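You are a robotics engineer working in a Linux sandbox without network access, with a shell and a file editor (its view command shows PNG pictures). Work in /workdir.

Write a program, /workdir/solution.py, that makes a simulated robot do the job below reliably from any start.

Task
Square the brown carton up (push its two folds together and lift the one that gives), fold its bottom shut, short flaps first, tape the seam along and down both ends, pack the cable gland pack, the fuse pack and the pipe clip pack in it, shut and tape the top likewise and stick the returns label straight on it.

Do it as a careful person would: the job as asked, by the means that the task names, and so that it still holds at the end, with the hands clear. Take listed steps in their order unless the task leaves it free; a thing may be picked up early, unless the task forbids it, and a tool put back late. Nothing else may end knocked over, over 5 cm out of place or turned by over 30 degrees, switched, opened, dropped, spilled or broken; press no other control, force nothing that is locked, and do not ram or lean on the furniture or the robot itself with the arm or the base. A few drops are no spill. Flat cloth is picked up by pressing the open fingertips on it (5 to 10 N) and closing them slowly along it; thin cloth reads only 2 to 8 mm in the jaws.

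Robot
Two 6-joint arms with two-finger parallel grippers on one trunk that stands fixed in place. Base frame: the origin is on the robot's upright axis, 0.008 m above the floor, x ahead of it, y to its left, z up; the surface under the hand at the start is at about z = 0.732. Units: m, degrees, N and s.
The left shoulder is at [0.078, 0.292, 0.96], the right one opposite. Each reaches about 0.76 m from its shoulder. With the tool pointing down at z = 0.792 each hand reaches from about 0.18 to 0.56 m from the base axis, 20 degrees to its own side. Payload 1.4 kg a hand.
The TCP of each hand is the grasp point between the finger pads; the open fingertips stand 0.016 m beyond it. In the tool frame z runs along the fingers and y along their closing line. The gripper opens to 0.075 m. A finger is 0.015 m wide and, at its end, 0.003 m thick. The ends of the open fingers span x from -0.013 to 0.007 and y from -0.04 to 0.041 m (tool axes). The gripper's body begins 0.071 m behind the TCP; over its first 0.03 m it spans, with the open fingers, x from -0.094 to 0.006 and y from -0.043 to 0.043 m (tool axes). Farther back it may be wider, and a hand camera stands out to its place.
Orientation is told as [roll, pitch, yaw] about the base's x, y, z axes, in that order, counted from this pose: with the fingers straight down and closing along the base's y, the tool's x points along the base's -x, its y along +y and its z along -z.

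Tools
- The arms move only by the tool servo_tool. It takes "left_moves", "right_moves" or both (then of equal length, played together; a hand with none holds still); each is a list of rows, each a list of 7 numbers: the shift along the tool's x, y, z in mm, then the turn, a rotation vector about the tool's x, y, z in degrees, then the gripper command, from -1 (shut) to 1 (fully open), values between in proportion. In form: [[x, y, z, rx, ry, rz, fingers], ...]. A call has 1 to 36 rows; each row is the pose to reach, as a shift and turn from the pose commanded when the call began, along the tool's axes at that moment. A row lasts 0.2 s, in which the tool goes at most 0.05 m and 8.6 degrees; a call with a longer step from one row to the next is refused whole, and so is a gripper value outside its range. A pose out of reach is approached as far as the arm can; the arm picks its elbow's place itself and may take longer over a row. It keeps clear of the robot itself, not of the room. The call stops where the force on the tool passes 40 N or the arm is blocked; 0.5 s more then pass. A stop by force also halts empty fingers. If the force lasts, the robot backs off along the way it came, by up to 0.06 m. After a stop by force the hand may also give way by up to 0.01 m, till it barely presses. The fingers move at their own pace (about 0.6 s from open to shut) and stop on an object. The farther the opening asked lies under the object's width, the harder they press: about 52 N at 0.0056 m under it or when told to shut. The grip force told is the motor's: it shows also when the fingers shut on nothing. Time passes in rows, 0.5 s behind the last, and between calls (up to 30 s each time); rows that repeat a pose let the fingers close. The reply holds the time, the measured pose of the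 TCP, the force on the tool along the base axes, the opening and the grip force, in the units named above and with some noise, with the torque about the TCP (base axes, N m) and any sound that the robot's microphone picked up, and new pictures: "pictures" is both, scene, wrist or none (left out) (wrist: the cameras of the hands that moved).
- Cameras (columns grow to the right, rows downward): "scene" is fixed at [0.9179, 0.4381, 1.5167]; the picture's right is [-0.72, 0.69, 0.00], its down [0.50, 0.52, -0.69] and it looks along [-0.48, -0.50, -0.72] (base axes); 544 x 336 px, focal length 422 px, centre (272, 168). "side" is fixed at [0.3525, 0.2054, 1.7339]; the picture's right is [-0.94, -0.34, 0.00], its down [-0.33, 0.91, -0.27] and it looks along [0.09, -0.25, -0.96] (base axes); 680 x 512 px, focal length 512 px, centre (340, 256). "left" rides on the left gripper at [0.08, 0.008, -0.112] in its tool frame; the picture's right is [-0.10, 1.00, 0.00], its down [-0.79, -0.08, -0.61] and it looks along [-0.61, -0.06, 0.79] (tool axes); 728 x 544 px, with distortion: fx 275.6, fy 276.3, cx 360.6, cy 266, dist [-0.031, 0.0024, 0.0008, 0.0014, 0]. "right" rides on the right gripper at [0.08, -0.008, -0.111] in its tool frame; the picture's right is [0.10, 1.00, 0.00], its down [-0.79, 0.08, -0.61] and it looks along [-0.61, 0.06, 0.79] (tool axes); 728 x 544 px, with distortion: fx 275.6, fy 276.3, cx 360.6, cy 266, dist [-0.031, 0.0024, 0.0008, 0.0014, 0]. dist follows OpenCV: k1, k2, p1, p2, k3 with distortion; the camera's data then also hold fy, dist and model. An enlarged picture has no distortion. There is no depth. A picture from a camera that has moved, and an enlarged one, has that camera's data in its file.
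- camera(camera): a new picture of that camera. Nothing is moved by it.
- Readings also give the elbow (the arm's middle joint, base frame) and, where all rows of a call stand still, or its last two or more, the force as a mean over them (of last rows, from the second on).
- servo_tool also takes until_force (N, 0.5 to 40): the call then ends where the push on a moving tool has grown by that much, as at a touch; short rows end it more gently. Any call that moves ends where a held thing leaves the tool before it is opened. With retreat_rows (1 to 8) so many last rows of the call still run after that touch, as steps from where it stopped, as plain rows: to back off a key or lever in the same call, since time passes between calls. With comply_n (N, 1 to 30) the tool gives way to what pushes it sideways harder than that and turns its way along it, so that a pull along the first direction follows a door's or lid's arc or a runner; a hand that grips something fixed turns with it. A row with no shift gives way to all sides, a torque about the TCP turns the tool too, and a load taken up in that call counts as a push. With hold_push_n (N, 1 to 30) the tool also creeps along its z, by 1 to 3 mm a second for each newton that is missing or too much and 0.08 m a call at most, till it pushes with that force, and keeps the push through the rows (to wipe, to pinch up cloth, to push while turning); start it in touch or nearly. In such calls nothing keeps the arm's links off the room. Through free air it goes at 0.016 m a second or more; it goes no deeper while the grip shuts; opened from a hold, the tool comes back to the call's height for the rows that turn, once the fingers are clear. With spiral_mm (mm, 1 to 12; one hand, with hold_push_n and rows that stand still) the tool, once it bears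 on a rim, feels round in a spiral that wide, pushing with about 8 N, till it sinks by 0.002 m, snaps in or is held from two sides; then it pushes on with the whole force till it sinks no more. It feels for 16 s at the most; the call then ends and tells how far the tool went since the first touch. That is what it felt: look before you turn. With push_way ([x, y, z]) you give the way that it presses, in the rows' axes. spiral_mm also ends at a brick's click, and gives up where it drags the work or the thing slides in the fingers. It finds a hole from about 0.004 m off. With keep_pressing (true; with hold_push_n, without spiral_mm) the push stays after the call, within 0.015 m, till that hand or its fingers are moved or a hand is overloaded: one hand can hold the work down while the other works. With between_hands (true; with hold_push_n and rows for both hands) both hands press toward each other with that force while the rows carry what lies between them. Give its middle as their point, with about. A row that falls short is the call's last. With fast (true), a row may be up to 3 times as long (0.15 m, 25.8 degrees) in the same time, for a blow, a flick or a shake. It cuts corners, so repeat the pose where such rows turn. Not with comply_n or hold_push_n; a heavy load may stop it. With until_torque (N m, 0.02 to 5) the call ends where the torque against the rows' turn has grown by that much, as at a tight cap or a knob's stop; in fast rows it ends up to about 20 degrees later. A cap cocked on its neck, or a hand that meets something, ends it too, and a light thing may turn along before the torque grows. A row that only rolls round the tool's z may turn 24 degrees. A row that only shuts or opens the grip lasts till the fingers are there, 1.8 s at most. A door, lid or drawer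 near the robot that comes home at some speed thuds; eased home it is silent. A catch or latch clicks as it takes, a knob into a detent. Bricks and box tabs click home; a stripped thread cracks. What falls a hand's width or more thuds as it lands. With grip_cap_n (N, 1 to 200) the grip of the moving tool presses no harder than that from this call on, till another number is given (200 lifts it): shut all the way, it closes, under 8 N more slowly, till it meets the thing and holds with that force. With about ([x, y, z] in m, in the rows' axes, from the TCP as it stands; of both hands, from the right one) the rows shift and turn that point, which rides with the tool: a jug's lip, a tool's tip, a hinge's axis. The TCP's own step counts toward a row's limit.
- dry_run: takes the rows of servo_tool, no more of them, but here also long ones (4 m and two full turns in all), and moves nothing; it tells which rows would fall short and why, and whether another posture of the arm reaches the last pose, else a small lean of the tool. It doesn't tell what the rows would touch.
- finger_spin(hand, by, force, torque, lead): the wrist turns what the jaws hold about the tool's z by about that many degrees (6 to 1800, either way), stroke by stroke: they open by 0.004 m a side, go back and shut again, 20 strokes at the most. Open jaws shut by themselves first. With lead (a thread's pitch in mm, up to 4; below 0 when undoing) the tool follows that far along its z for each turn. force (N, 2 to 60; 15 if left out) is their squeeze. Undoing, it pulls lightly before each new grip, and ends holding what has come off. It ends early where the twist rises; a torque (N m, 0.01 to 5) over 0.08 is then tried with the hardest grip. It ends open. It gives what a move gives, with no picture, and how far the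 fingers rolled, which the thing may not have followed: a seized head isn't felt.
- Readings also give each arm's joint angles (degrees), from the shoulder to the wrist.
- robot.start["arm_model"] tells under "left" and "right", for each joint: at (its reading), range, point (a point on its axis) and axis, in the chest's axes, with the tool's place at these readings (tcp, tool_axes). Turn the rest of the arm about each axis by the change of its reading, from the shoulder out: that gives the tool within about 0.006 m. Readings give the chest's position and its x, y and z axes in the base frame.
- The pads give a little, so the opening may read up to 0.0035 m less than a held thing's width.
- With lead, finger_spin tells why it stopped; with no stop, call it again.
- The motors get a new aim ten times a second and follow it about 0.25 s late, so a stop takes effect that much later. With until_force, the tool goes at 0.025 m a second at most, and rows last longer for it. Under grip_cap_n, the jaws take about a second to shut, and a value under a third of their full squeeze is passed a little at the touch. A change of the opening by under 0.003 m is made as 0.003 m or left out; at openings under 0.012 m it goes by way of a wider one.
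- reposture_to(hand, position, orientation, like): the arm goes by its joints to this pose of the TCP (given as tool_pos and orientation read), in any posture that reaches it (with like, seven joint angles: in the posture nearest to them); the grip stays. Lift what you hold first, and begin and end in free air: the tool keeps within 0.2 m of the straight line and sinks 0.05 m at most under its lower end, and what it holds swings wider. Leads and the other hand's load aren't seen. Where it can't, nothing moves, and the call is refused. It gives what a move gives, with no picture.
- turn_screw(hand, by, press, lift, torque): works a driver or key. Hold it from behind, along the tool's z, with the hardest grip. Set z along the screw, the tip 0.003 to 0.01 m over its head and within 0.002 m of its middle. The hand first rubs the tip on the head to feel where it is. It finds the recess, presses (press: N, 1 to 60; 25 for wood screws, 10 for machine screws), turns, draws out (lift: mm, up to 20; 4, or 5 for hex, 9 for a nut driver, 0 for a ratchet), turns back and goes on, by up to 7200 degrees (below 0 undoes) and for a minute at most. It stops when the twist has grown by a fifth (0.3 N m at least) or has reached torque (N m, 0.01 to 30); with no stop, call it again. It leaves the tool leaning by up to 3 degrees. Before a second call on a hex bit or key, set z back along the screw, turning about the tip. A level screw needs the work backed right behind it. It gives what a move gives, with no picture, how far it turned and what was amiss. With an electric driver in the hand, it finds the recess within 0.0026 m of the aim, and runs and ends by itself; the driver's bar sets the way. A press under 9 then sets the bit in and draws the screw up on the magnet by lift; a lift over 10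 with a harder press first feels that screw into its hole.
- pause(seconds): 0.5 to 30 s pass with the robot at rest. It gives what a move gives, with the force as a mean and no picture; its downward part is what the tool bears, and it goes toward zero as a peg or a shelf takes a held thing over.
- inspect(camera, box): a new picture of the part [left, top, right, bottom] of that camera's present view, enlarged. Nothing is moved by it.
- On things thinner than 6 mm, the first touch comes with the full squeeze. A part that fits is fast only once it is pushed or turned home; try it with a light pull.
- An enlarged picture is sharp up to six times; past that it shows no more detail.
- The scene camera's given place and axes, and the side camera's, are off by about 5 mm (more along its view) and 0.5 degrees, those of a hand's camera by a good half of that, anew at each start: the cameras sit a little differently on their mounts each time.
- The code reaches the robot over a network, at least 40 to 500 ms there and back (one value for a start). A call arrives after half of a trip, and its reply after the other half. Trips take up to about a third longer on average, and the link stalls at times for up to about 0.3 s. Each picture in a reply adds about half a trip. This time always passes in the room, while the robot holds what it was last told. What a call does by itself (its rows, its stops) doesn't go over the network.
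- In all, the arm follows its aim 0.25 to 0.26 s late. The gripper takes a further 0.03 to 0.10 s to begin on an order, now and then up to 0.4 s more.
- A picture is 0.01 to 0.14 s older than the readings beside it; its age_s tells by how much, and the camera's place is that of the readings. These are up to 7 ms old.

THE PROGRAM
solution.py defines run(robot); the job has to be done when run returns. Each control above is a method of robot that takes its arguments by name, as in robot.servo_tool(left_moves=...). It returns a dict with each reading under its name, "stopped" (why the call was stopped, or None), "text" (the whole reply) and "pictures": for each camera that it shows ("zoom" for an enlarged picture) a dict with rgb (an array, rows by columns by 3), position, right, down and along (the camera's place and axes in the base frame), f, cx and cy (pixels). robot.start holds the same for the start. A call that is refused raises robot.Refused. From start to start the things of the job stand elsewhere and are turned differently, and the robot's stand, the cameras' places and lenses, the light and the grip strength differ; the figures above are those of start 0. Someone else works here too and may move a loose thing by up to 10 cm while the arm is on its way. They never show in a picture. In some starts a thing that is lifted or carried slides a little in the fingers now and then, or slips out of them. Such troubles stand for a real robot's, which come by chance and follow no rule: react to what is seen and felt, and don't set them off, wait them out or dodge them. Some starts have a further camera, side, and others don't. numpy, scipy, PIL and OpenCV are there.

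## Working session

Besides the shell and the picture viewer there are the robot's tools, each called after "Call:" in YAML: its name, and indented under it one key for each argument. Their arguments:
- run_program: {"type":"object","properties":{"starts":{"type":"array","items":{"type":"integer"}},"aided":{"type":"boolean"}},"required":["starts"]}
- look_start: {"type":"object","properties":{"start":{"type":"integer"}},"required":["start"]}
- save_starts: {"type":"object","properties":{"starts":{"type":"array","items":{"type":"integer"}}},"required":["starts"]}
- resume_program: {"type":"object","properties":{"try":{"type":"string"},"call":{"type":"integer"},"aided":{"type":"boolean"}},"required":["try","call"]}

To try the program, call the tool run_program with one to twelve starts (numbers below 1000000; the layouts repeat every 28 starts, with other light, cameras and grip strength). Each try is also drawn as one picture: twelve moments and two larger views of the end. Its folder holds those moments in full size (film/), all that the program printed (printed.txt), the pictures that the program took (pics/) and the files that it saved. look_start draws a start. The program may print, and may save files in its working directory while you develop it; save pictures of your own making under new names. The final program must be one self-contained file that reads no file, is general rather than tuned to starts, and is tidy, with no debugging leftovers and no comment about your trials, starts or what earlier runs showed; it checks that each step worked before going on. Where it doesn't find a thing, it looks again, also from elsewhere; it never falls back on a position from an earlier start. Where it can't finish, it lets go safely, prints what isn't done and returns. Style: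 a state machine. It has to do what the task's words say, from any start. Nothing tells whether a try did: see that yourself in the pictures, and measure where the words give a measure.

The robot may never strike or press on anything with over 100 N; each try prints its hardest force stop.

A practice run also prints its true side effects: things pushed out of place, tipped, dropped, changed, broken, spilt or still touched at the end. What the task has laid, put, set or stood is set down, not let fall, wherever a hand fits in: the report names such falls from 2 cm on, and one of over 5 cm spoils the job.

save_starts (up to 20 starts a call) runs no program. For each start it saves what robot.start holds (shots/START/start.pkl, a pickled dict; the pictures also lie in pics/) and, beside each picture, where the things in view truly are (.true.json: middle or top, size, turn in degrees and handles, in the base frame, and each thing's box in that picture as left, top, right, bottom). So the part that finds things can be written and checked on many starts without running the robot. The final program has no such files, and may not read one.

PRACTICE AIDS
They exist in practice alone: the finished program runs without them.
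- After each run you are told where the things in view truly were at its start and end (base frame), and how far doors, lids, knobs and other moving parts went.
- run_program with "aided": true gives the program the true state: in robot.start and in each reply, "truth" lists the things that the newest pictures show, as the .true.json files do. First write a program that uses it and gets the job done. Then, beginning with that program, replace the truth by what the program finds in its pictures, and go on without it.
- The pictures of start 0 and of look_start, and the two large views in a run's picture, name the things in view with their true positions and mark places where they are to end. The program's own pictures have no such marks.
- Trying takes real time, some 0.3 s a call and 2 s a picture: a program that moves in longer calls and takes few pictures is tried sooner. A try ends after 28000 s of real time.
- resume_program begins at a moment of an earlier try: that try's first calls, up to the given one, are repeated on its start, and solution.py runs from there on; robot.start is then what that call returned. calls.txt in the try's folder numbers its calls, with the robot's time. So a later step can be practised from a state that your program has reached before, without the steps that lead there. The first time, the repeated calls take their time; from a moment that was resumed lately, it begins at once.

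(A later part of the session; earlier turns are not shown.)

View /workdir/v/m.png

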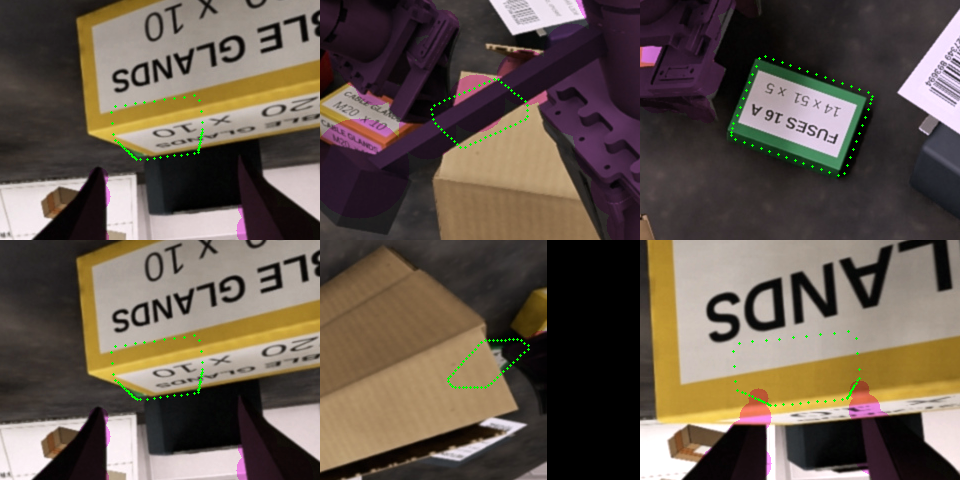

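```bash
cd /workdir && ls && wc -l core.py plan.py see.py room.py step*.py job*.py && cat mk.py
```

```text
cal.pkl
cal2.py
cal3.py
chk.py
core.py
da
dev.py
dry.py
drystub.py
e.py
ends.py
g.py
g1.py
g2.py
g3.py
holds.pkl
holds2.pkl
job0.py
job1.py
job2.py
job3.py
job4.py
job5.py
job9.py
last
last.sh
lay.pkl
lay.py
lay2.py
lay_old.pkl
ld.py
lg
log.pkl
log.txt
map1.py
map2.py
maps.py
meas.pkl
mk.py
mont.py
old
p1.py
pics
pk.py
plan.py
rg
rips
rl.py
room.py
runs
see.py
shots
show.sh
slips.py
sm
solution.py
start0
step1.py
step2.py
step3.py
step4.py
step5.py
sub.py
t.py
t1.py
t2.py
t2b.py
t2c.py
t3.py
top.py
tr.py
v
viz.py
wm.py
works.pkl
x1.py
   476 core.py
   148 plan.py
   260 see.py
   291 room.py
   238 step1.py
   103 step2.py
    97 step3.py
    39 step4.py
    32 step5.py
   301 job0.py
   152 job1.py
    92 job2.py
   138 job3.py
    71 job4.py
    76 job5.py
   103 job9.py
  2617 total
"""mk.py [until=state,..] [try state[#k]] [as=state] [extra.py ..] | final"""
import sys,pickle,glob,re
def source():
    s=''.join(open(f).read() for f in ['core.py','plan.py','see.py','room.py']+sorted(glob.glob('step?.py'))+sorted(glob.glob('job?.py')))
    return s.replace('STEPS',re.findall(r'^class (\w+)',s.split('class Job(')[0],re.M)[-1])
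def records(run):
    f=open('runs/'+run+'/log.pkl','rb')
    while True:
        try: yield pickle.load(f)
        except EOFError: return
if __name__=='__main__':
    A=sys.argv[1:]
    if A==['final']: open('solution.py','w').write(source()); sys.exit()
    kw=dict(a.split('=') for a in A if '=' in a); rest=[a for a in A if '=' not in a and not a.endswith('.py')]; res=None
    if rest:
        ns=[int(l.split()[1]) for l in open('runs/%s/log.txt'%rest[0]) if l.startswith('= ') and l.split()[2]==rest[1].split('#')[0]]
        n=ns[int((rest[1]+'#0').split('#')[1])]; res={'n':n,'state':[b for k,m,b in records(rest[0]) if k=='state' and m==n and rest[1].split('#')[0].encode() in b][0],'as':kw.get('as')}; print('resume',rest[0],n)
    open('solution.py','w').write(source()+'\nRESUME=%r\nUNTIL=%r\n'%(res,kw.get('until','').split(','))+''.join(open(f).read() for f in ['dev.py']+[a for a in A if a.endswith('.py')]))
```

```bash
cd /workdir && cat job0.py job9.py
```

```text
# ---------------------------------------------------------------- the job

LENS, AXIS, GAZE = np.array([0.08, 0, -0.112]), unit([-0.61, 0, 0.79]), unit([-0.36, 0, 0.93])
REST = np.array([0, -8, 98, 76, 90, 0.0])


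class Looking:
    """Finding things, and the first two states of the job."""

    def __init__(self, robot):
        self.body = Body(robot)
        self.left, self.right = self.body.arms
        self.eyes = Eyes(self.body)
        self.room, self.done, self.setbacks, self.torn = Room(), set(), Counter(), False
        self.carton = self.work = self.home = self.park = None

    def lookouts(self, arm, point, distances, obstacles, steep=0.55, most=400):
        """Poses from which an arm's camera looks down at a point."""
        R = ATTITUDES[(ATTITUDES @ GAZE)[:, 2] < -steep]
        poses = np.concatenate([at(point, R, LENS + d * GAZE) for d in distances])
        poses = poses[ik(arm.sign, poses[:, 0])[0][:, 1] > -20]
        far = np.abs(ik(arm.sign, poses[:, 0])[0] - arm.q).mean(1)
        other = self.body.other(arm)
        return Options(arm, poses, [obstacles + [Balls(other.balls(other.q))]], arm.gap, far / most * 10, most, touch=False)

    def rest(self, arm, obstacles, swing=0):
        self.body.travel(arm, fk(arm.sign, REST + [swing, 0, 0, 0, 0, 0])[0], obstacles, 0)

    def withdraw(self, arm):
        """An arm stops pressing, draws back and goes to rest."""
        self.body.go(arm, [arm.goal, way_out(arm)], speed=0.06)
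        self.rest(arm, self.obstacles())

    def survey(self):
        """Finds the flat carton and the leaflet roughly."""
        room, eyes = self.room, self.eyes
        air = [Block(pose((0.5, 0, room.z)), (2, 3, 0.24))]
        for swing in (10, -25):
            for arm in self.body.arms[::-1]:
                self.rest(arm, air, swing)
            views = {camera: eyes.view(camera) for camera in eyes.tones}
            for view in views.values():
                view.balance()
            found = [thing.candidates(list(views.values()), room.z, thing.region) for thing in (room.flat, room.leaflet)]
            if all(some and some[0][0] > 0.2 for some in found):
                room.flat.T, room.leaflet.T = (place(some[0][1], room.z) for some in found)
                eyes.tones = {camera: view.balance(app(room.flat.T, cuboid((0.3, 0.18, 0)))) for camera, view in views.items()}
                return self.measure
        raise Setback('the carton is not to be seen')

    def measure(self):
        """Calibrates arms and cameras on the flat carton and finds everything else in the same pictures."""
        room, body, eyes = self.room, self.body, self.eyes
        middle = room.flat.T[:3, 3]
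        air = [Block(pose((0.5, 0, room.z)), (2, 3, 0.19)),
               Block(room.leaflet.T @ SLANT, (0.48, 0.14, 0.36), (0, 0.04, 0.17))]
        shots = [Shot(camera, pose(), eyes.view(camera)) for camera in eyes.fixed]
        for arm in body.arms:
            options = self.lookouts(arm, middle, (0.28, 0.34, 0.41), air, most=4000)
            poses = options.poses[options.cost < options.cost.min() + 0.9, 0]
            q, chosen = ik(arm.sign, poses)[0], [0]
            while len(chosen) < 9:
                chosen.append(cdist(q / q.std(0), q[chosen] / q.std(0)).min(1).argmax())
            while chosen:
                body.travel(arm, poses[chosen.pop(np.abs(q[chosen] - arm.q).max(1).argmin())], air, 0)
                shots.append(Shot(arm.name, arm.told, eyes.view(arm.name)))
            for swing in (15, -20):
                self.rest(arm, air, swing)
                shots.append(Shot(arm.name, arm.told, eyes.view(arm.name)))
        errors, mounts, x = calibrate(shots, room.flat.pieces, [*middle[:2], heading(room.flat.T[:, 0]), room.z])
        for arm in body.arms:
            arm.calibrate(*errors[arm.name])
        eyes.mounts = mounts
        views, room.z = [shot.view for shot in shots], x[3]

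        def slots(T):
            points = np.array([[(x, y, 0.012) for x in np.linspace(-0.039, -0.031, 9)] for y in (-0.11, -0.08, 0.08, 0.11)])
            readings = [view.read('light', app(T, points)) for view in views]
            return np.mean(np.concatenate([np.ptp(light, axis=1)[seen.all(1)] for light, seen in readings]))

        room.flat.T = max((place(x + [0, 0, turn, 0], room.z) for turn in (0, 180)), key=slots)
        room.find_edge(views)
        room.leaflet.find(views, room.z, 0.2)
        for thing in [room.gun, room.label] + room.packs:
            if not thing.find(views, room.z, 0.4):
                self.seek(thing, air)
        return self.arrange

    def seek(self, thing, obstacles):
        """Looks from ever new places: where a thing was last, then all over its part of the table."""
        arm, views = self.right if thing is self.room.gun else self.left, []
        points = [] if thing.T is None else [app(thing.T, thing.middle)] * 2
        points += [app(self.room.edge, (x, arm.sign * y, 0)) for x, y in ((0.22, 0.35), (0.15, 0.4), (0.35, 0.3), (0.25, 0.55), (0.2, 0.1))]
        for point in points:
            with suppress(Setback):
                options = self.lookouts(arm, point, (0.3, 0.38, 0.47), obstacles, 0.7)
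                lenses = options.poses[:, 0, :3] @ [*LENS, 1]
                known = sum(3 * np.exp(-np.linalg.norm(lenses - view.T[:3, 3], axis=1) / 0.1) for view in views)
                self.body.travel(arm, options.poses[(options.cost + known).argmin(), 0], obstacles, 0)
                views += self.unscreened([self.eyes.view(arm.name)], point)
                if thing.find(views[-3:], self.room.z):
                    return
        raise Setback('the %s is not to be seen' % thing.name)

    def glances(self, point, radius):
        """Views of a place from the fixed cameras and from the hands that face it and press on nothing."""
        views = self.eyes.close_ups(point, radius)
        for arm in self.body.arms:
            if unit(point - app(arm.T, LENS)) @ arm.T[:3, :3] @ AXIS > cos(55) and not arm.force.any():
                views.append(self.eyes.view(arm.name))
        return views

    def unscreened(self, views, point):
        """Hides the carton in those views in which it stands before a point."""
        for view in views:
            if self.carton and apart(view.T, self.carton.B)[0] < apart(view.T, pose(point))[0]:
                view.hidden |= view.mask(self.carton.pieces())
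        return views

    def sight(self, thing):
        """Looks where a thing is now. Returns whether it is where it was before."""
        was, middle = thing.T, app(thing.T, thing.middle)
        if not thing.find(self.unscreened(self.glances(middle, 0.13 + thing.size.max() / 2), middle), self.room.z):
            self.seek(thing, self.obstacles())
        distance, angle = apart(was, thing.T)
        return distance < 0.015 and angle < 10

    def aim_at(self, arm, thing):
        """Where a thing is for the hand that is about to take it, which its own camera tells best. None if it has been moved."""
        if thing.fallen:
            return thing.T
        share, T = thing.refine([self.eyes.view(arm.name)], thing.T[2, 3], spot_of(thing.T), 0.01)
        if share > 0.65 and np.less(apart(T, thing.T), [0.018, 10]).all():
            return T
        return thing.T if self.sight(thing) else None

    def obstacles(self, *without):
        return self.room.around(*without) + (self.carton.blocks() if self.carton else [self.room.flat.block()])

    def glimpse(self, loose=()):
        """Looks at the carton from where the cameras are. Returns whether it was made out."""
        views = self.glances(self.carton.B[:3, 3], 0.27)
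        best = self.carton.find(views, loose)
        for other in [self.carton.at(B) for B in self.carton.others if best < 0.8]:
            share = other.find(views, loose)
            if share > best + 0.05:
                best, self.carton = share, other
        if best:
            self.carton.others = []
        return best > 0

    def locate(self, loose=()):
        """Finds where the opened carton is, how square, and how its loose flaps stand."""
        for arm in [None] + [arm for arm in self.body.arms if not arm.force.any() and not arm.weight]:
            if arm:
                self.look_at(arm, self.carton.B[:3, 3], (0.3, 0.36, 0.43))
            if self.glimpse(loose):
                return self.carton.B
        raise Setback('the carton is not as it should be')

    def fetch(self, arm, thing, planner):
        """Lifts a thing as the planner says, and returns where that has it go. If it slides in the fingers it is taken anew."""
        body, load = self.body, thing.load
        for _ in range(7):
            taken, held, spot = planner()
            body.travel(arm, backed(thing.T @ taken), self.obstacles(), load.gap)
            seen = self.aim_at(arm, thing)
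            if seen is None:
                continue
            T = seen @ taken
            body.travel(arm, backed(T, 0.05), self.obstacles(), load.gap)
            body.settle(arm)
            body.go(arm, T, speed=0.06)
            if np.linalg.norm(arm.error()) < 0.012:
                if not self.ease(arm):
                    body.settle(arm, tries=1)
                if abs(body.grip(arm, 0, load.force) - load.width) < 0.005 + 0.006 * thing.fallen:
                    thing.held = held
                    body.go(thing.burden(arm, held), shifted(T, 0.018 * Z), speed=0.08)
                    if self.feel(arm, thing):
                        return spot
                    if thing.held is not None:
                        body.go(arm, shifted(arm.goal, (thing.T - arm.T @ inv(thing.held))[2, 3] * Z), speed=0.05)
            self.release(arm, thing)
            self.sight(thing)
        raise Setback('the %s cannot be taken' % thing.name)

    def put(self, arm, thing, spot):
        """Carries what an arm holds to a spot, sets it down and lets go of it."""
        body = self.body
        body.travel(arm, shifted(spot @ thing.held, 0.025 * Z), self.obstacles())
        self.check_hold(arm, thing)
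        body.go(arm, shifted(spot @ thing.held, 0.012 * Z), speed=0.1)
        body.settle(arm)
        body.go(arm, shifted(spot @ thing.held, -0.001 * Z), speed=0.04)
        self.release(arm, thing)
        thing.T = spot
        self.sight(thing)

    def bring(self, ways):
        """Takes the arms to their waypoints through free air, the left one first."""
        obstacles = self.obstacles()
        if self.left in ways and self.left.clearance(ik(1, ways[self.left].T)[0], [Balls(self.right.balls(self.right.q))]) < 0.05:
            self.rest(self.right, obstacles, 10)
        for arm, way in ways.items():
            self.body.travel(arm, way.T, obstacles, way.gap)

    def slide(self, arms, path, points, around, force=6):
        """Fingertips press on top of a thing, at points of it, and lead it along a path."""
        body = self.body
        plans = dict(zip(arms, plan_slide(arms, path, points, around)))
        self.bring({arm: Way(shifted(plan.poses[0], 0.03 * Z), gap=0) for arm, plan in plans.items()})
        body.move(**{arm.name: [plan.poses[0], Way(plan.poses[0], -force * Z)] for arm, plan in plans.items()}, speed=0.05)
        body.move(**{arm.name: [Way(T, force * (0.75 * unit(T[:3, 3] - S[:3, 3]) - Z)) for S, T in zip(plan.poses, plan.poses[1:])]
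                     for arm, plan in plans.items()}, speed=0.06)
        ends = {arm.name: shifted(arm.goal, arm.error()) for arm in arms}
        body.move(**{name: [Way(T, -4 * Z), T, shifted(T, 0.04 * Z)] for name, T in ends.items()}, speed=0.1)

    def draw(self, arm, thing, point, force):
        path = plan_draw(arm, self.room, thing, self.obstacles(thing)[1:])
        self.slide([arm], path, [[point]], self.obstacles(thing), force)
        thing.T = path[-1]

    def put_aside(self, pack, claimed):
        """Moves a pack to within easy reach of the left hand and off the claimed points. One that lies too far for
        that hand is first handed over by the right one, or drawn nearer."""
        room = self.room

        def carry(arm, claim):
            self.put(arm, pack, self.fetch(arm, pack, lambda: plan_aside(arm, self.left, room, pack, self.work, claim, self.obstacles(pack))))

        if not in_reach(self.left, room, pack, pack_holds(pack)):
            if in_reach(self.right, room, pack, pack_holds(pack)):
                carry(self.right, [])
                self.rest(self.right, self.obstacles())
            else:
                self.draw(self.left, pack, pack.size[2] * Z, 6)
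                self.look_at(self.left, pack.T[:3, 3], (0.25, 0.33))
                self.sight(pack)
        carry(self.left, [Balls(np.insert(claimed, 3, 0.01, 1))])

    def feel(self, arm, thing):
        """Looks how a thing lies in the hand, if it is still there. Returns whether it is seen to lie much as it did."""
        was, thing.held = thing.held, None
        arm.carry()
        if not arm.gap > 0.01 > arm.order:
            if app(arm.T, TIP)[2] > self.room.z + 0.05:
                thing.T, thing.fallen = place(spot_of(arm.T @ inv(was)), self.room.z), True
            return False
        seen = thing.find_hold(self.eyes.view(arm.name), arm.T, was)
        thing.held = was if seen is None else seen
        thing.burden(arm, thing.held)
        return seen is not None and apart(was, seen)[0] < thing.load.slack

    def prod(self, arm, plan, moved=bool):
        """A fingertip makes one stroke, unless its aim is found to have moved on the way there."""
        self.rest(self.body.other(arm), self.obstacles(), -20)
        self.body.travel(arm, plan.poses[0], self.obstacles(), 0)
        if not moved():
            self.body.settle(arm)
            self.body.go(arm, list(plan.poses[::-1]), speed=0.04)
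            self.rest(arm, self.obstacles())

    def ease(self, arm):
        """An arm that has come down on something sooner than expected stops leaning on it. Returns whether it had."""
        leans = arm.push()[2] < -7 and arm.error()[2] > 0.0015
        if leans:
            self.body.go(arm, shifted(arm.goal, arm.error()[2] * Z), speed=0.06)
        return leans

    def release(self, arm, thing):
        arm.carry()
        thing.held = None
        if not self.ease(arm):
            self.body.go(arm, arm.goal)
        self.body.grip(arm, thing.load.gap)
        self.body.clear(arm)
        back = backed(arm.goal)
        self.body.go(arm, [back, shifted(back, max(0, self.room.z + thing.size[2] + 0.02 - app(back, TIP)[2]) * Z)], speed=0.1)
        self.body.clear(arm)

    def moved(self):
        """Whether the carton is seen to have been moved since the last look."""
        was = self.carton.B
        return self.glimpse() and apart(was, self.carton.B)[0] > 0.007

    def look_at(self, arm, point, distances, steep=0.55):
        obstacles = self.obstacles()
        self.body.travel(arm, self.lookouts(arm, point, distances, obstacles, steep).best().poses[0], obstacles)

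    def stand_by(self, arm, blocks):
        """An arm goes to rest as near to the work as it can without being in the way of these blocks."""
        swing = next((swing for swing in (10, 0, -10, -20, -30) if arm.clearance(REST + [swing, 0, 0, 0, 0, 0], blocks, 0) > 0.06), -40)
        self.rest(arm, self.obstacles(), swing)

    def check_hold(self, arm, thing):
        self.feel(arm, thing)
        if thing.held is None:
            raise Setback('the %s has slipped from the hand' % thing.name)


# The states in their order. A setback sends the job back to the first one of its line.
STAGES = [('survey', 'measure'), ('arrange', 'square'), ('stand',), ('turn_gun',), ('fold_short_flaps',), ('fold_long_flaps',),
          ('take_gun', 'cover', 'start_tape', 'finish_tape'), ('park_gun',), ('turn_over',), ('turn',), ('take_pack', 'stow_pack'),
          ('return_gun',), ('take_label', 'lay_label', 'press_label', 'check_label')]
TASKS = ['square the carton', 'fold the bottom', 'tape the bottom', 'pack the cable gland pack', 'pack the fuse pack',
         'pack the pipe clip pack', 'fold the top', 'tape the top', 'put the tape gun back', 'stick the label on straight']
MOST_ENTRIES, MOST_SETBACKS = 16, 4


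class Job(Labelling):
    """The state machine. Each state is a method that returns the next one."""

    def run(self, state):
        entries, setbacks = Counter(), self.setbacks
        while state:
            name = state.__name__
            entries[name] += 1
            first = next(stage[0] for stage in STAGES if name in stage)
            if name == first:
                self.body.clear(*self.body.arms)
            try:
                if entries[name] > MOST_ENTRIES:
                    raise Setback('this step is not getting anywhere')
                state = self.enter(state)
            except Exception as setback:
                print('%s: %s' % (name, setback))
                setbacks[name] += 1
                go_on = self.recover() and setbacks[name] < MOST_SETBACKS
                state = go_on and getattr(self, first)
        left = [task for task in TASKS if task not in self.done]
        print('Not done: %s.' % ', '.join(left) if left else 'The job is done.')

    def enter(self, state):
        return state()

    def recover(self):
        """Returns whether the hands could be brought clear."""
        for _ in range(3):
            try:
                self.come_away()
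                return True
            except Exception as setback:
                print('recover: %s' % setback)
        return False

    def come_away(self):
        """Both hands stop pressing, put back what they hold and go to rest. What they have lost is looked for."""
        body, room = self.body, self.room
        if self.work is None:
            return
        body.move(*(arm.goal for arm in body.arms))
        held = {getattr(self, thing.holder): thing for thing in [room.gun] + room.packs if thing.held is not None}
        for arm in [arm for arm in held if arm.gap < 0.01]:
            self.feel(arm, held.pop(arm))
        self.retrace()
        for arm, thing in held.items():
            self.put(arm, thing, thing.T)
        for thing in [room.gun] + room.packs:
            if thing.fallen and not (thing in room.packs and self.carton and self.inside(thing)):
                self.set_right(thing)
            thing.fallen = False

    def set_right(self, thing):
        """Finds a thing that has fallen and brings it to lie as it did. The gun may also have rolled out of reach."""
        for _ in range(9):
            self.seek(thing, self.obstacles())
            up = thing.T[2, 2].round()
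            if not up:
                plan, arm = plan_topple(self.body.arms, self.room, thing, self.obstacles(thing))
                self.prod(arm, plan)
            elif thing is self.room.gun and not in_reach(self.right, self.room, thing, moving_holds(up)):
                self.draw(self.right, thing, HUB.mean(0) * [1, 1, up > 0], 10)
            elif up < 0:
                self.put(self.right, thing, self.fetch(self.right, thing, lambda: plan_roll(self.right, self.room, self.work)))
            else:
                return
        raise Setback('the %s cannot be set right' % thing.name)

    def retrace(self):
        """The hands go back the way they came since they were last in free air. From there the empty ones go to rest."""
        body, busy = self.body, list(self.body.arms)
        trail, body.trail = body.trail, []
        try:
            while busy and trail:
                for arm in [arm for arm in busy if trail[-1].get(arm, 0) is None or arm.clearance(arm.q, self.obstacles()) > 0.015]:
                    if arm.order:
                        arm.carry()
                    if not arm.weight:
                        self.rest(arm, self.obstacles())
                    busy.remove(arm)
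                ways = {arm.name: way for arm, way in trail.pop().items() if arm in busy}
                if ways:
                    body.move(**ways, speed=0.08)
        finally:
            body.trail = trail
            body.clear(*(arm for arm in body.arms if arm not in busy))


def run(robot):
    job = Job(robot)
    job.run(job.survey)
```

```bash
cd /workdir && cat room.py
```

```text
# ---------------------------------------------------------------- the things on the table

def disc(radius, middle):
    return np.array([(radius * cos(a), radius * sin(a), 0) for a in range(0, 360, 18)]) + middle


class Thing:
    """Something that stands on the table: the pieces of it that show a colour, the box that encloses it,
    and the stretch of table and the turns in which it is looked for."""

    def __init__(self, name, colour, pieces, size, middle, region, yaws, load=None):
        self.name, self.colour, self.pieces, self.region, self.yaws = name, colour, pieces, region, yaws
        self.size, self.middle, self.load = np.array(size), np.array([*middle, size[2] / 2]), load
        self.T = self.held = self.holder = None
        self.fallen = False

    def burden(self, arm, held):
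        """Tells an arm that it holds the thing, with the tool at this pose in the thing's frame."""
        H, load, self.holder = inv(held), self.load, arm.name
        arm.carry(load.weight, app(H, load.middle), app(H, load.contact), np.column_stack([app(H, load.balls[:, :3]), load.balls[:, 3]]))
        return arm

    def find_hold(self, view, tool, held):
        """Between the jaws the thing can have slid. Returns the tool's pose in its frame, or None if it is not made out.
        Nothing can be told while its main piece is hidden by the hand or right under the lens."""
        def shape(x):
            return [app(tool @ inv(held @ pose(x[:3], rot(Z, x[3]))), piece) for piece in self.pieces]

        if self.fallen or (app(inv(held), self.pieces[0].mean(0))[::2] < [-0.05, -0.025]).any():
            return held
        x, share = max((fit([view], shape, self.colour, (along, 0, out, 0), (0.02, 0.004, 0.02, 3), (0.016, 0.008, 0.004, 0.003))
                        for along, out in ((0, 0), (0.02, 0), (-0.02, 0), (0, -0.02))), key=lambda found: found[1])
        return held @ pose(x[:3] * [1, 0, 1]) if share > 0.5 else None

    def block(self, T=None):
        return Block(self.T if T is None else T, self.size, self.middle)

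    def refine(self, views, z, guess, play=0.003):
        """Fits the thing to the views, with some play in its height. That counts in full only if more than one piece is seen."""
        x, share = fit(views, lambda x: [app(place(x, x[3]), piece) for piece in self.pieces], self.colour, [*guess, z], (0.02, 0.02, 10, play))
        T = place(x, x[3])
        seen = sorted(sum(len(view.edges([app(T, piece)], self.colour, 0.004)[0]) for view in views) for piece in self.pieces)
        return share * min(1, seen[-2:][0] / 15), T

    def candidates(self, views, z, region):
        corners = np.concatenate(self.pieces)
        extent = np.sqrt(np.ptp(corners[:, 0]) * np.ptp(corners[:, 1]))
        step = 0.02 if extent > 0.2 else 0.008
        spots = patches(views, self.colour, *region, z + min(0.08, 0.9 * corners[:, 2].max()), extent)
        radius = 5 * step + np.linalg.norm(self.middle[:2]) * 1.5
        return sorted((search(views, self.pieces, self.colour, np.array([*spot[:2], z]), radius, step, self.yaws)
                       for spot in spots), key=lambda found: -found[0])

    def find(self, views, z, enough=0.55):
        """Looks for the thing where it was last, then anywhere. Returns whether it was found."""
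        if self.fallen:
            return len(views) > 2 and self.find_fallen(views, z)
        tries = []
        if self.T is not None:
            tries.append(self.refine(views, z, spot_of(self.T)))
        if not tries or tries[0][0] < 0.8:
            tries += [self.refine(views, z, x) for _, x in self.candidates(views, z, self.region)[:1]]
        share, T = max(tries, key=lambda found: found[0], default=(0, None))
        if share > enough:
            self.T = pose((*T[:2, 3], z), T[:3, :3])
        return share > enough

    def postures(self):
        """The ways in which the thing can rest on the table."""
        return [pose(-(self.pieces[0] @ R[2]).min() * Z, R) for R in (rot(X, 0), rot(X, 90), rot(Y, 90))]

    def agreement(self, views, T):
        """How well whatever else shows of the thing suits a pose that was found by its last piece."""
        return 1

    def find_fallen(self, views, z):
        found = []
        for posture in self.postures():
            posture = shifted(posture, app(posture, self.pieces[-1].mean(0)) * [-1, -1, 0])
            part = copy(self)
            part.pieces, part.yaws = [app(posture, self.pieces[-1])], range(0, 180, 10)
            for (_, x), turn in product(part.candidates(views, z, WHOLE_TABLE), (0, 180)):
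                share, T = part.refine(views, z, x + turn * Z, 0.005)
                T = place(spot_of(T), z) @ posture
                found.append((share * self.agreement(views, T), T))
        score, T = max(found, key=lambda one: one[0], default=(0, None))
        if score > 0.4:
            self.T = T
        return score > 0.4


class Gun(Thing):
    """The tape gun also rests on its hub, or on edge in three ways. Its roll and hub tell these apart."""

    def postures(self):
        on_edge = [pose(height * Z, rot(X, -90) @ rot(Z, turn)) for turn, height in ((-22, 0.061), (51, 0.059), (187, 0.053))]
        return [pose(), pose(0.047 * Z, rot(X, 180))] + on_edge

    def agreement(self, views, T):
        hits = []
        for view in views:
            facing = unit(app(inv(T), view.T[:3, 3]))[2]
            brown, seen = view.read('brown', app(T, ROLL[None, (facing > -0.25) | (ROLL[:, 1] > 0.025)]))
            blue, shows = view.read('blue', app(T, (HUB[None] + HUB.mean(0)) / 2))
            hits += [*brown[seen], *np.abs(blue - (facing < 0))[shows & (abs(facing) > 0.25)]]
        return sum(hits) / (len(hits) + 1)


LEFT_PART, MIDDLE_PART = ((0.05, -0.3), (0.9, 0.7)), ((0.2, -0.45), (0.72, 0.25))
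RIGHT_PART, BACK_PART = ((-0.05, -0.85), (0.85, -0.1)), ((0.4, -0.6), (1.0, 0.45))
WHOLE_TABLE = (0, -0.85), (0.9, 0.7)
FLAT = pose((0, 0, 0.0066), rot(X, 90))
TABLE, LABEL_HEIGHT = 1.38, 0.0755
HUB, HANDLE = disc(0.0365, (-0.001, 0.009, 0.054)), cuboid((0.126, 0.02, 0.029), (-0.125, -0.02, 0.03))
ROLL = disc(0.046, (0, 0.009, 0.029))
SLANT = pose(R=rot(X, -29.5))
ROLLER = np.array([0.105, -0.0555, 0.029])

# What matters in carrying a thing: its weight and middle, its working point, balls that enclose it, its width
# between the jaws, how wide they open and how hard they grip for it, and how far it may lie off in them.
Load = namedtuple('Load', 'weight middle contact balls width gap force slack')
GUN = Load(4.3, [0, -0.01, 0.029], ROLLER,
           np.array([(0.03 * cos(a), 0.009 + 0.03 * sin(a), 0.029, 0.031) for a in range(0, 360, 60)]
                    + [(0.07, -0.04, 0.029, 0.028), (0.092, -0.05, 0.015, 0.016), (0.092, -0.05, 0.043, 0.016)]
                    + [(x, -0.02, 0.029, 0.018) for x in (-0.08, -0.11, -0.14, -0.17)]), 0.022, 0.05, 200, 0.009)


def pack_load(size):
    radius = size[2] / 2
    balls = [(x, y, radius, radius) for x in np.linspace(-1, 1, 4) * (size[0] / 2 - 0.7 * radius)
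             for y in np.array([-1, 1]) * (size[1] / 2 - 0.7 * radius)]
    return Load(1.0, radius * Z, radius * Z, np.array(balls), size[1], OPEN, 25, 0.012)


class Room:
    """The table and what stands on it."""

    def __init__(self):
        self.z, self.edge = 0.74, None
        self.flat = Thing('carton', 'brown', carton_pieces(FLAT, corner=2), (0.37, 0.25, 0.013), (0, 0),
                          MIDDLE_PART, range(-180, 0, 10))
        self.gun = Gun('tape gun', 'blue', [HUB, HANDLE], (0.307, 0.125, 0.058), (-0.038, -0.003),
                       RIGHT_PART, range(-90, 91, 9), GUN)
        self.label = Thing('returns label', 'white', [cuboid((0.076, 0.114, 0.0002), (0, 0, LABEL_HEIGHT))],
                           (0.12, 0.118, 0.075), (0, 0.026), LEFT_PART, range(-180, 0, 10))
        self.leaflet = Thing('leaflet', 'white', [app(SLANT, cuboid((0.42, 0.002, 0.303), (0, 0, 0.1515)))],
                             (0.42, 0.193, 0.265), (0, 0.0965), BACK_PART, range(-160, -39, 5))
        self.packs = [Thing(name, colour, [cuboid(size, (0, 0, size[2] / 2))], size, (0, 0), LEFT_PART, range(0, 180, 12), pack_load(size))
                      for name, colour, size in (('cable gland pack', 'yellow', (0.1, 0.054, 0.04)),
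                                                 ('pipe clip pack', 'red', (0.095, 0.05, 0.038)),
                                                 ('fuse pack', 'green', (0.078, 0.054, 0.02)))]

    def around(self, *without):
        """What the arms have to keep clear of, apart from the carton."""
        blocks = [Block(pose((0.5, 0, self.z - 0.1)), (2, 3, 0.2)),
                  Block(self.leaflet.T @ SLANT, (0.42, 0.1, 0.31), (0, 0.05, 0.155))]
        if self.label not in without:
            blocks.append(Block(self.label.T, (0.076, 0.114, 0.002), (0, 0, LABEL_HEIGHT)))
        loose = [thing for thing in [self.gun] + self.packs if thing not in without and thing.T is not None and thing.held is None]
        return blocks + [thing.block() for thing in [self.label] + loose]

    def find_edge(self, views):
        """Finds the table's front edge and its left end, as a frame midway on that edge whose x points onto the table."""
        spots = grid((0, -0.7), (1.4, 1.0), 0.005, self.z)
        light, seen = np.moveaxis([view.read('light', spots) for view in views], 1, 0)
        light = np.ma.median(np.ma.masked_array(light, seen == 0), 0).filled(np.nan).astype(np.float32)
        for thing in (self.flat, self.leaflet):
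            light[thing.block().distance(spots) < 0.01] = np.nan

        def darkening(T, low, high):
            lines = grid(low, high, 0.005, 0)
            outer, inner = (sample(light, (app(T, lines + d * X) - spots[0, 0]) / 0.005, np.nan) for d in (-0.01, 0.01))
            score = np.nansum(np.clip(outer - inner, -0.04, 0.04), 0)
            return score.max(), T @ pose(lines[0, score.argmax(), 0] * X)

        front = max((darkening(pose(self.flat.T[:3, 3], rot(Z, heading(self.leaflet.T[:, 1]) + turn)), (-0.3, -0.4), (-0.09, 0.6))
                     for turn in range(-22, 23)), key=lambda found: found[0])[1]
        corner = darkening(front @ pose(R=rot(Z, -90)), (-0.8, 0.05), (-0.62, 0.65))[1]
        self.edge = corner @ pose(TABLE / 2 * X, rot(Z, 90))

    def inset(self, points):
        """How far points are from the table's front edge and ends."""
        x, y, _ = np.moveaxis(app(inv(self.edge), points), -1, 0)
        return np.minimum(x, TABLE / 2 - np.abs(y))


class Carton:
    """The opened carton: its frame, the angle at its corners and the angles of its upper and lower flaps. From
    being lifted until it is seen again, there are other poses in which it may have come to rest."""

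    def __init__(self, B, corner=90.0, upper=OPENED, lower=OPENED):
        self.B, self.corner, self.upper, self.lower, self.others = B, corner, upper, lower, []

    def pieces(self):
        return carton_pieces(self.B, self.upper, self.lower, self.corner)

    def ends(self):
        """How far down and up it extends in its own frame."""
        return [sign * (0.0525 + 0.074 * max(0, cos(min(angles)))) for sign, angles in ((-1, self.lower), (1, self.upper))]

    def with_flaps(self, angles):
        """The angles of the upper flaps, with some of them changed."""
        return [angles.get(side, angle) for side, angle in enumerate(self.upper)]

    def upper_end(self):
        return 'top' if self.lower == SHUT else 'bottom'

    def at(self, B):
        return Carton(B, self.corner, self.upper, self.lower)

    def blocks(self):
        """One block round the carton and its flaps."""
        foot, top = self.ends()
        return [Block(self.B, (0.228 + WIDTH * abs(cos(self.corner)), 0.008 + WIDTH * sin(self.corner), top - foot), (top + foot) / 2 * Z)]

    def find(self, views, loose):
        """Fits the carton to the views, near where it was or else up to a hand's width from there. Returns the
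        share of its outline that agrees, or 0 if that is too small."""
        loose = list(loose)

        def state(x):
            upper = np.array(self.upper, float)
            upper[loose] = x[4:]
            return pose((*x[:2], self.B[2, 3]), rot(Z, x[2]) @ self.B[:3, :3]), upper, self.lower, x[3]

        def refined(x):
            return fit(views, lambda x: carton_pieces(*state(x)), 'brown', [*x, self.corner, *np.array(self.upper)[loose]],
                       [0.02, 0.02, 10, 6] + [12] * len(loose), (0.024, 0.012, 0.006, 0.004))

        x, share = refined([*self.B[:2, 3], 0])
        if share < 0.75:
            pieces = [piece - self.B[:3, 3] for piece in self.pieces()]
            other = refined(search(views, pieces, 'brown', self.B[:3, 3], 0.12, 0.015, range(-35, 36, 7))[1])
            x, share = max((x, share), other, key=lambda found: found[1])
        if share > 0.55:
            self.B, self.upper, _, self.corner = state(x)
        return share * (share > 0.55)


# ---------------------------------------------------------------- calibration

def nudge(x):
    return pose(x[:3], Rotation.from_rotvec(x[3:], degrees=True).as_matrix())


Shot = namedtuple('Shot', 'camera tool view')


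def calibrate(shots, pieces, guess):
    """Finds the errors of the arms and of the camera mounts under which all shots show the flat carton in
    one place. Returns them with that place (x, y, yaw, z), and corrects the shots' views."""
    signs, cameras = {'left': 1, 'right': -1}, sorted({shot.camera for shot in shots})
    spread = np.array([1, 1, 1, 2, 2, 2, 0.004, 0.004, 0.004] * 2 + [0.003, 0.003, 0.004, 0.4, 0.4, 0.4] * len(cameras)
                      + [0.05, 0.05, 10, 0.01])
    x = start = np.r_[np.zeros(len(spread) - 4), guess]
    seats = np.array([inv(shot.tool) @ shot.view.T for shot in shots])
    taken = {name: [shot.camera == name for shot in shots] for name in signs}
    joints = {name: ik(signs[name], np.array([shot.tool for shot in shots])[taken[name]])[0] for name in signs}

    def unpack(x):
        errors = {name: (v[:6], v[6:]) for name, v in zip(signs, x[:18].reshape(2, 9))}
        mounts = {camera: nudge(v) for camera, v in zip(cameras, x[18:-4].reshape(-1, 6))}
        tools = np.tile(pose(), (len(shots), 1, 1))
        for name, (offset, shift) in errors.items():
            tools[taken[name]] = pose(shift) @ fk(signs[name], joints[name] + offset)[0]
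        poses = tools @ seats @ [mounts[shot.camera] for shot in shots]
        return errors, mounts, poses, app(place(x[-4:], x[-1]), pieces)

    def match(view, placed, reaches):
        def shape(v):
            return app(view.T @ nudge(v) @ inv(view.T), placed)

        v, share = fit([view], shape, 'brown', np.zeros(6), [0.02] * 3 + [6] * 3, reaches)
        rays, ends, _ = view.edges(shape(v), 'brown', 0.004)
        good = (np.abs(misses(view.T, np.concatenate(shape(v)), rays, ends)) < 0.002) & (share > 0.6)
        return rays[good], ends[good]

    def off(x):
        poses, placed = unpack(x)[2:]
        return np.concatenate([misses(T, np.concatenate(placed), *seen) for T, seen in zip(poses, found)])

    for reaches in ((0.04, 0.02, 0.008, 0.004), (0.01, 0.004)):
        found = [match(shot.view, unpack(x)[3], reaches) for shot in shots]
        x = least_squares(lambda x: np.r_[np.arcsinh(off(x) / 0.005), (x - start) / spread], x, x_scale=spread, max_nfev=15).x
        for shot, T in zip(shots, unpack(x)[2]):
            shot.view.T = T
    if np.mean([len(rays) > 0 for rays, _ in found]) < 0.75 or np.percentile(np.abs(off(x)), 90) > 0.004:
        raise Setback('the pictures do not agree on where the carton lies')
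    return *unpack(x)[:2], x[-4:]
```

```bash
cd /workdir && (time ./da all) 2>&1 | tail -45 | cut -c1-200
```

```text
0 ;1 ;2 ;3 ;4 ;5 ;6 ;7 ;8 st0:6.3 ;9 ;10 ;11 ;12 ;13 ;14 ;15 ;16 ;17 st0:3.0 ;18 ;19 ;20 ;21 ;22 ;23 ;24 ;25 ;26 ;27 slide1 asidep2;31 ;55 asidef2 slide1;57 ;66 ;69 st0:3.6 asidep2;71 st0:4.5 ;90 st0:

real	3m9.711s
user	6m8.600s
sys	0m1.953s
```

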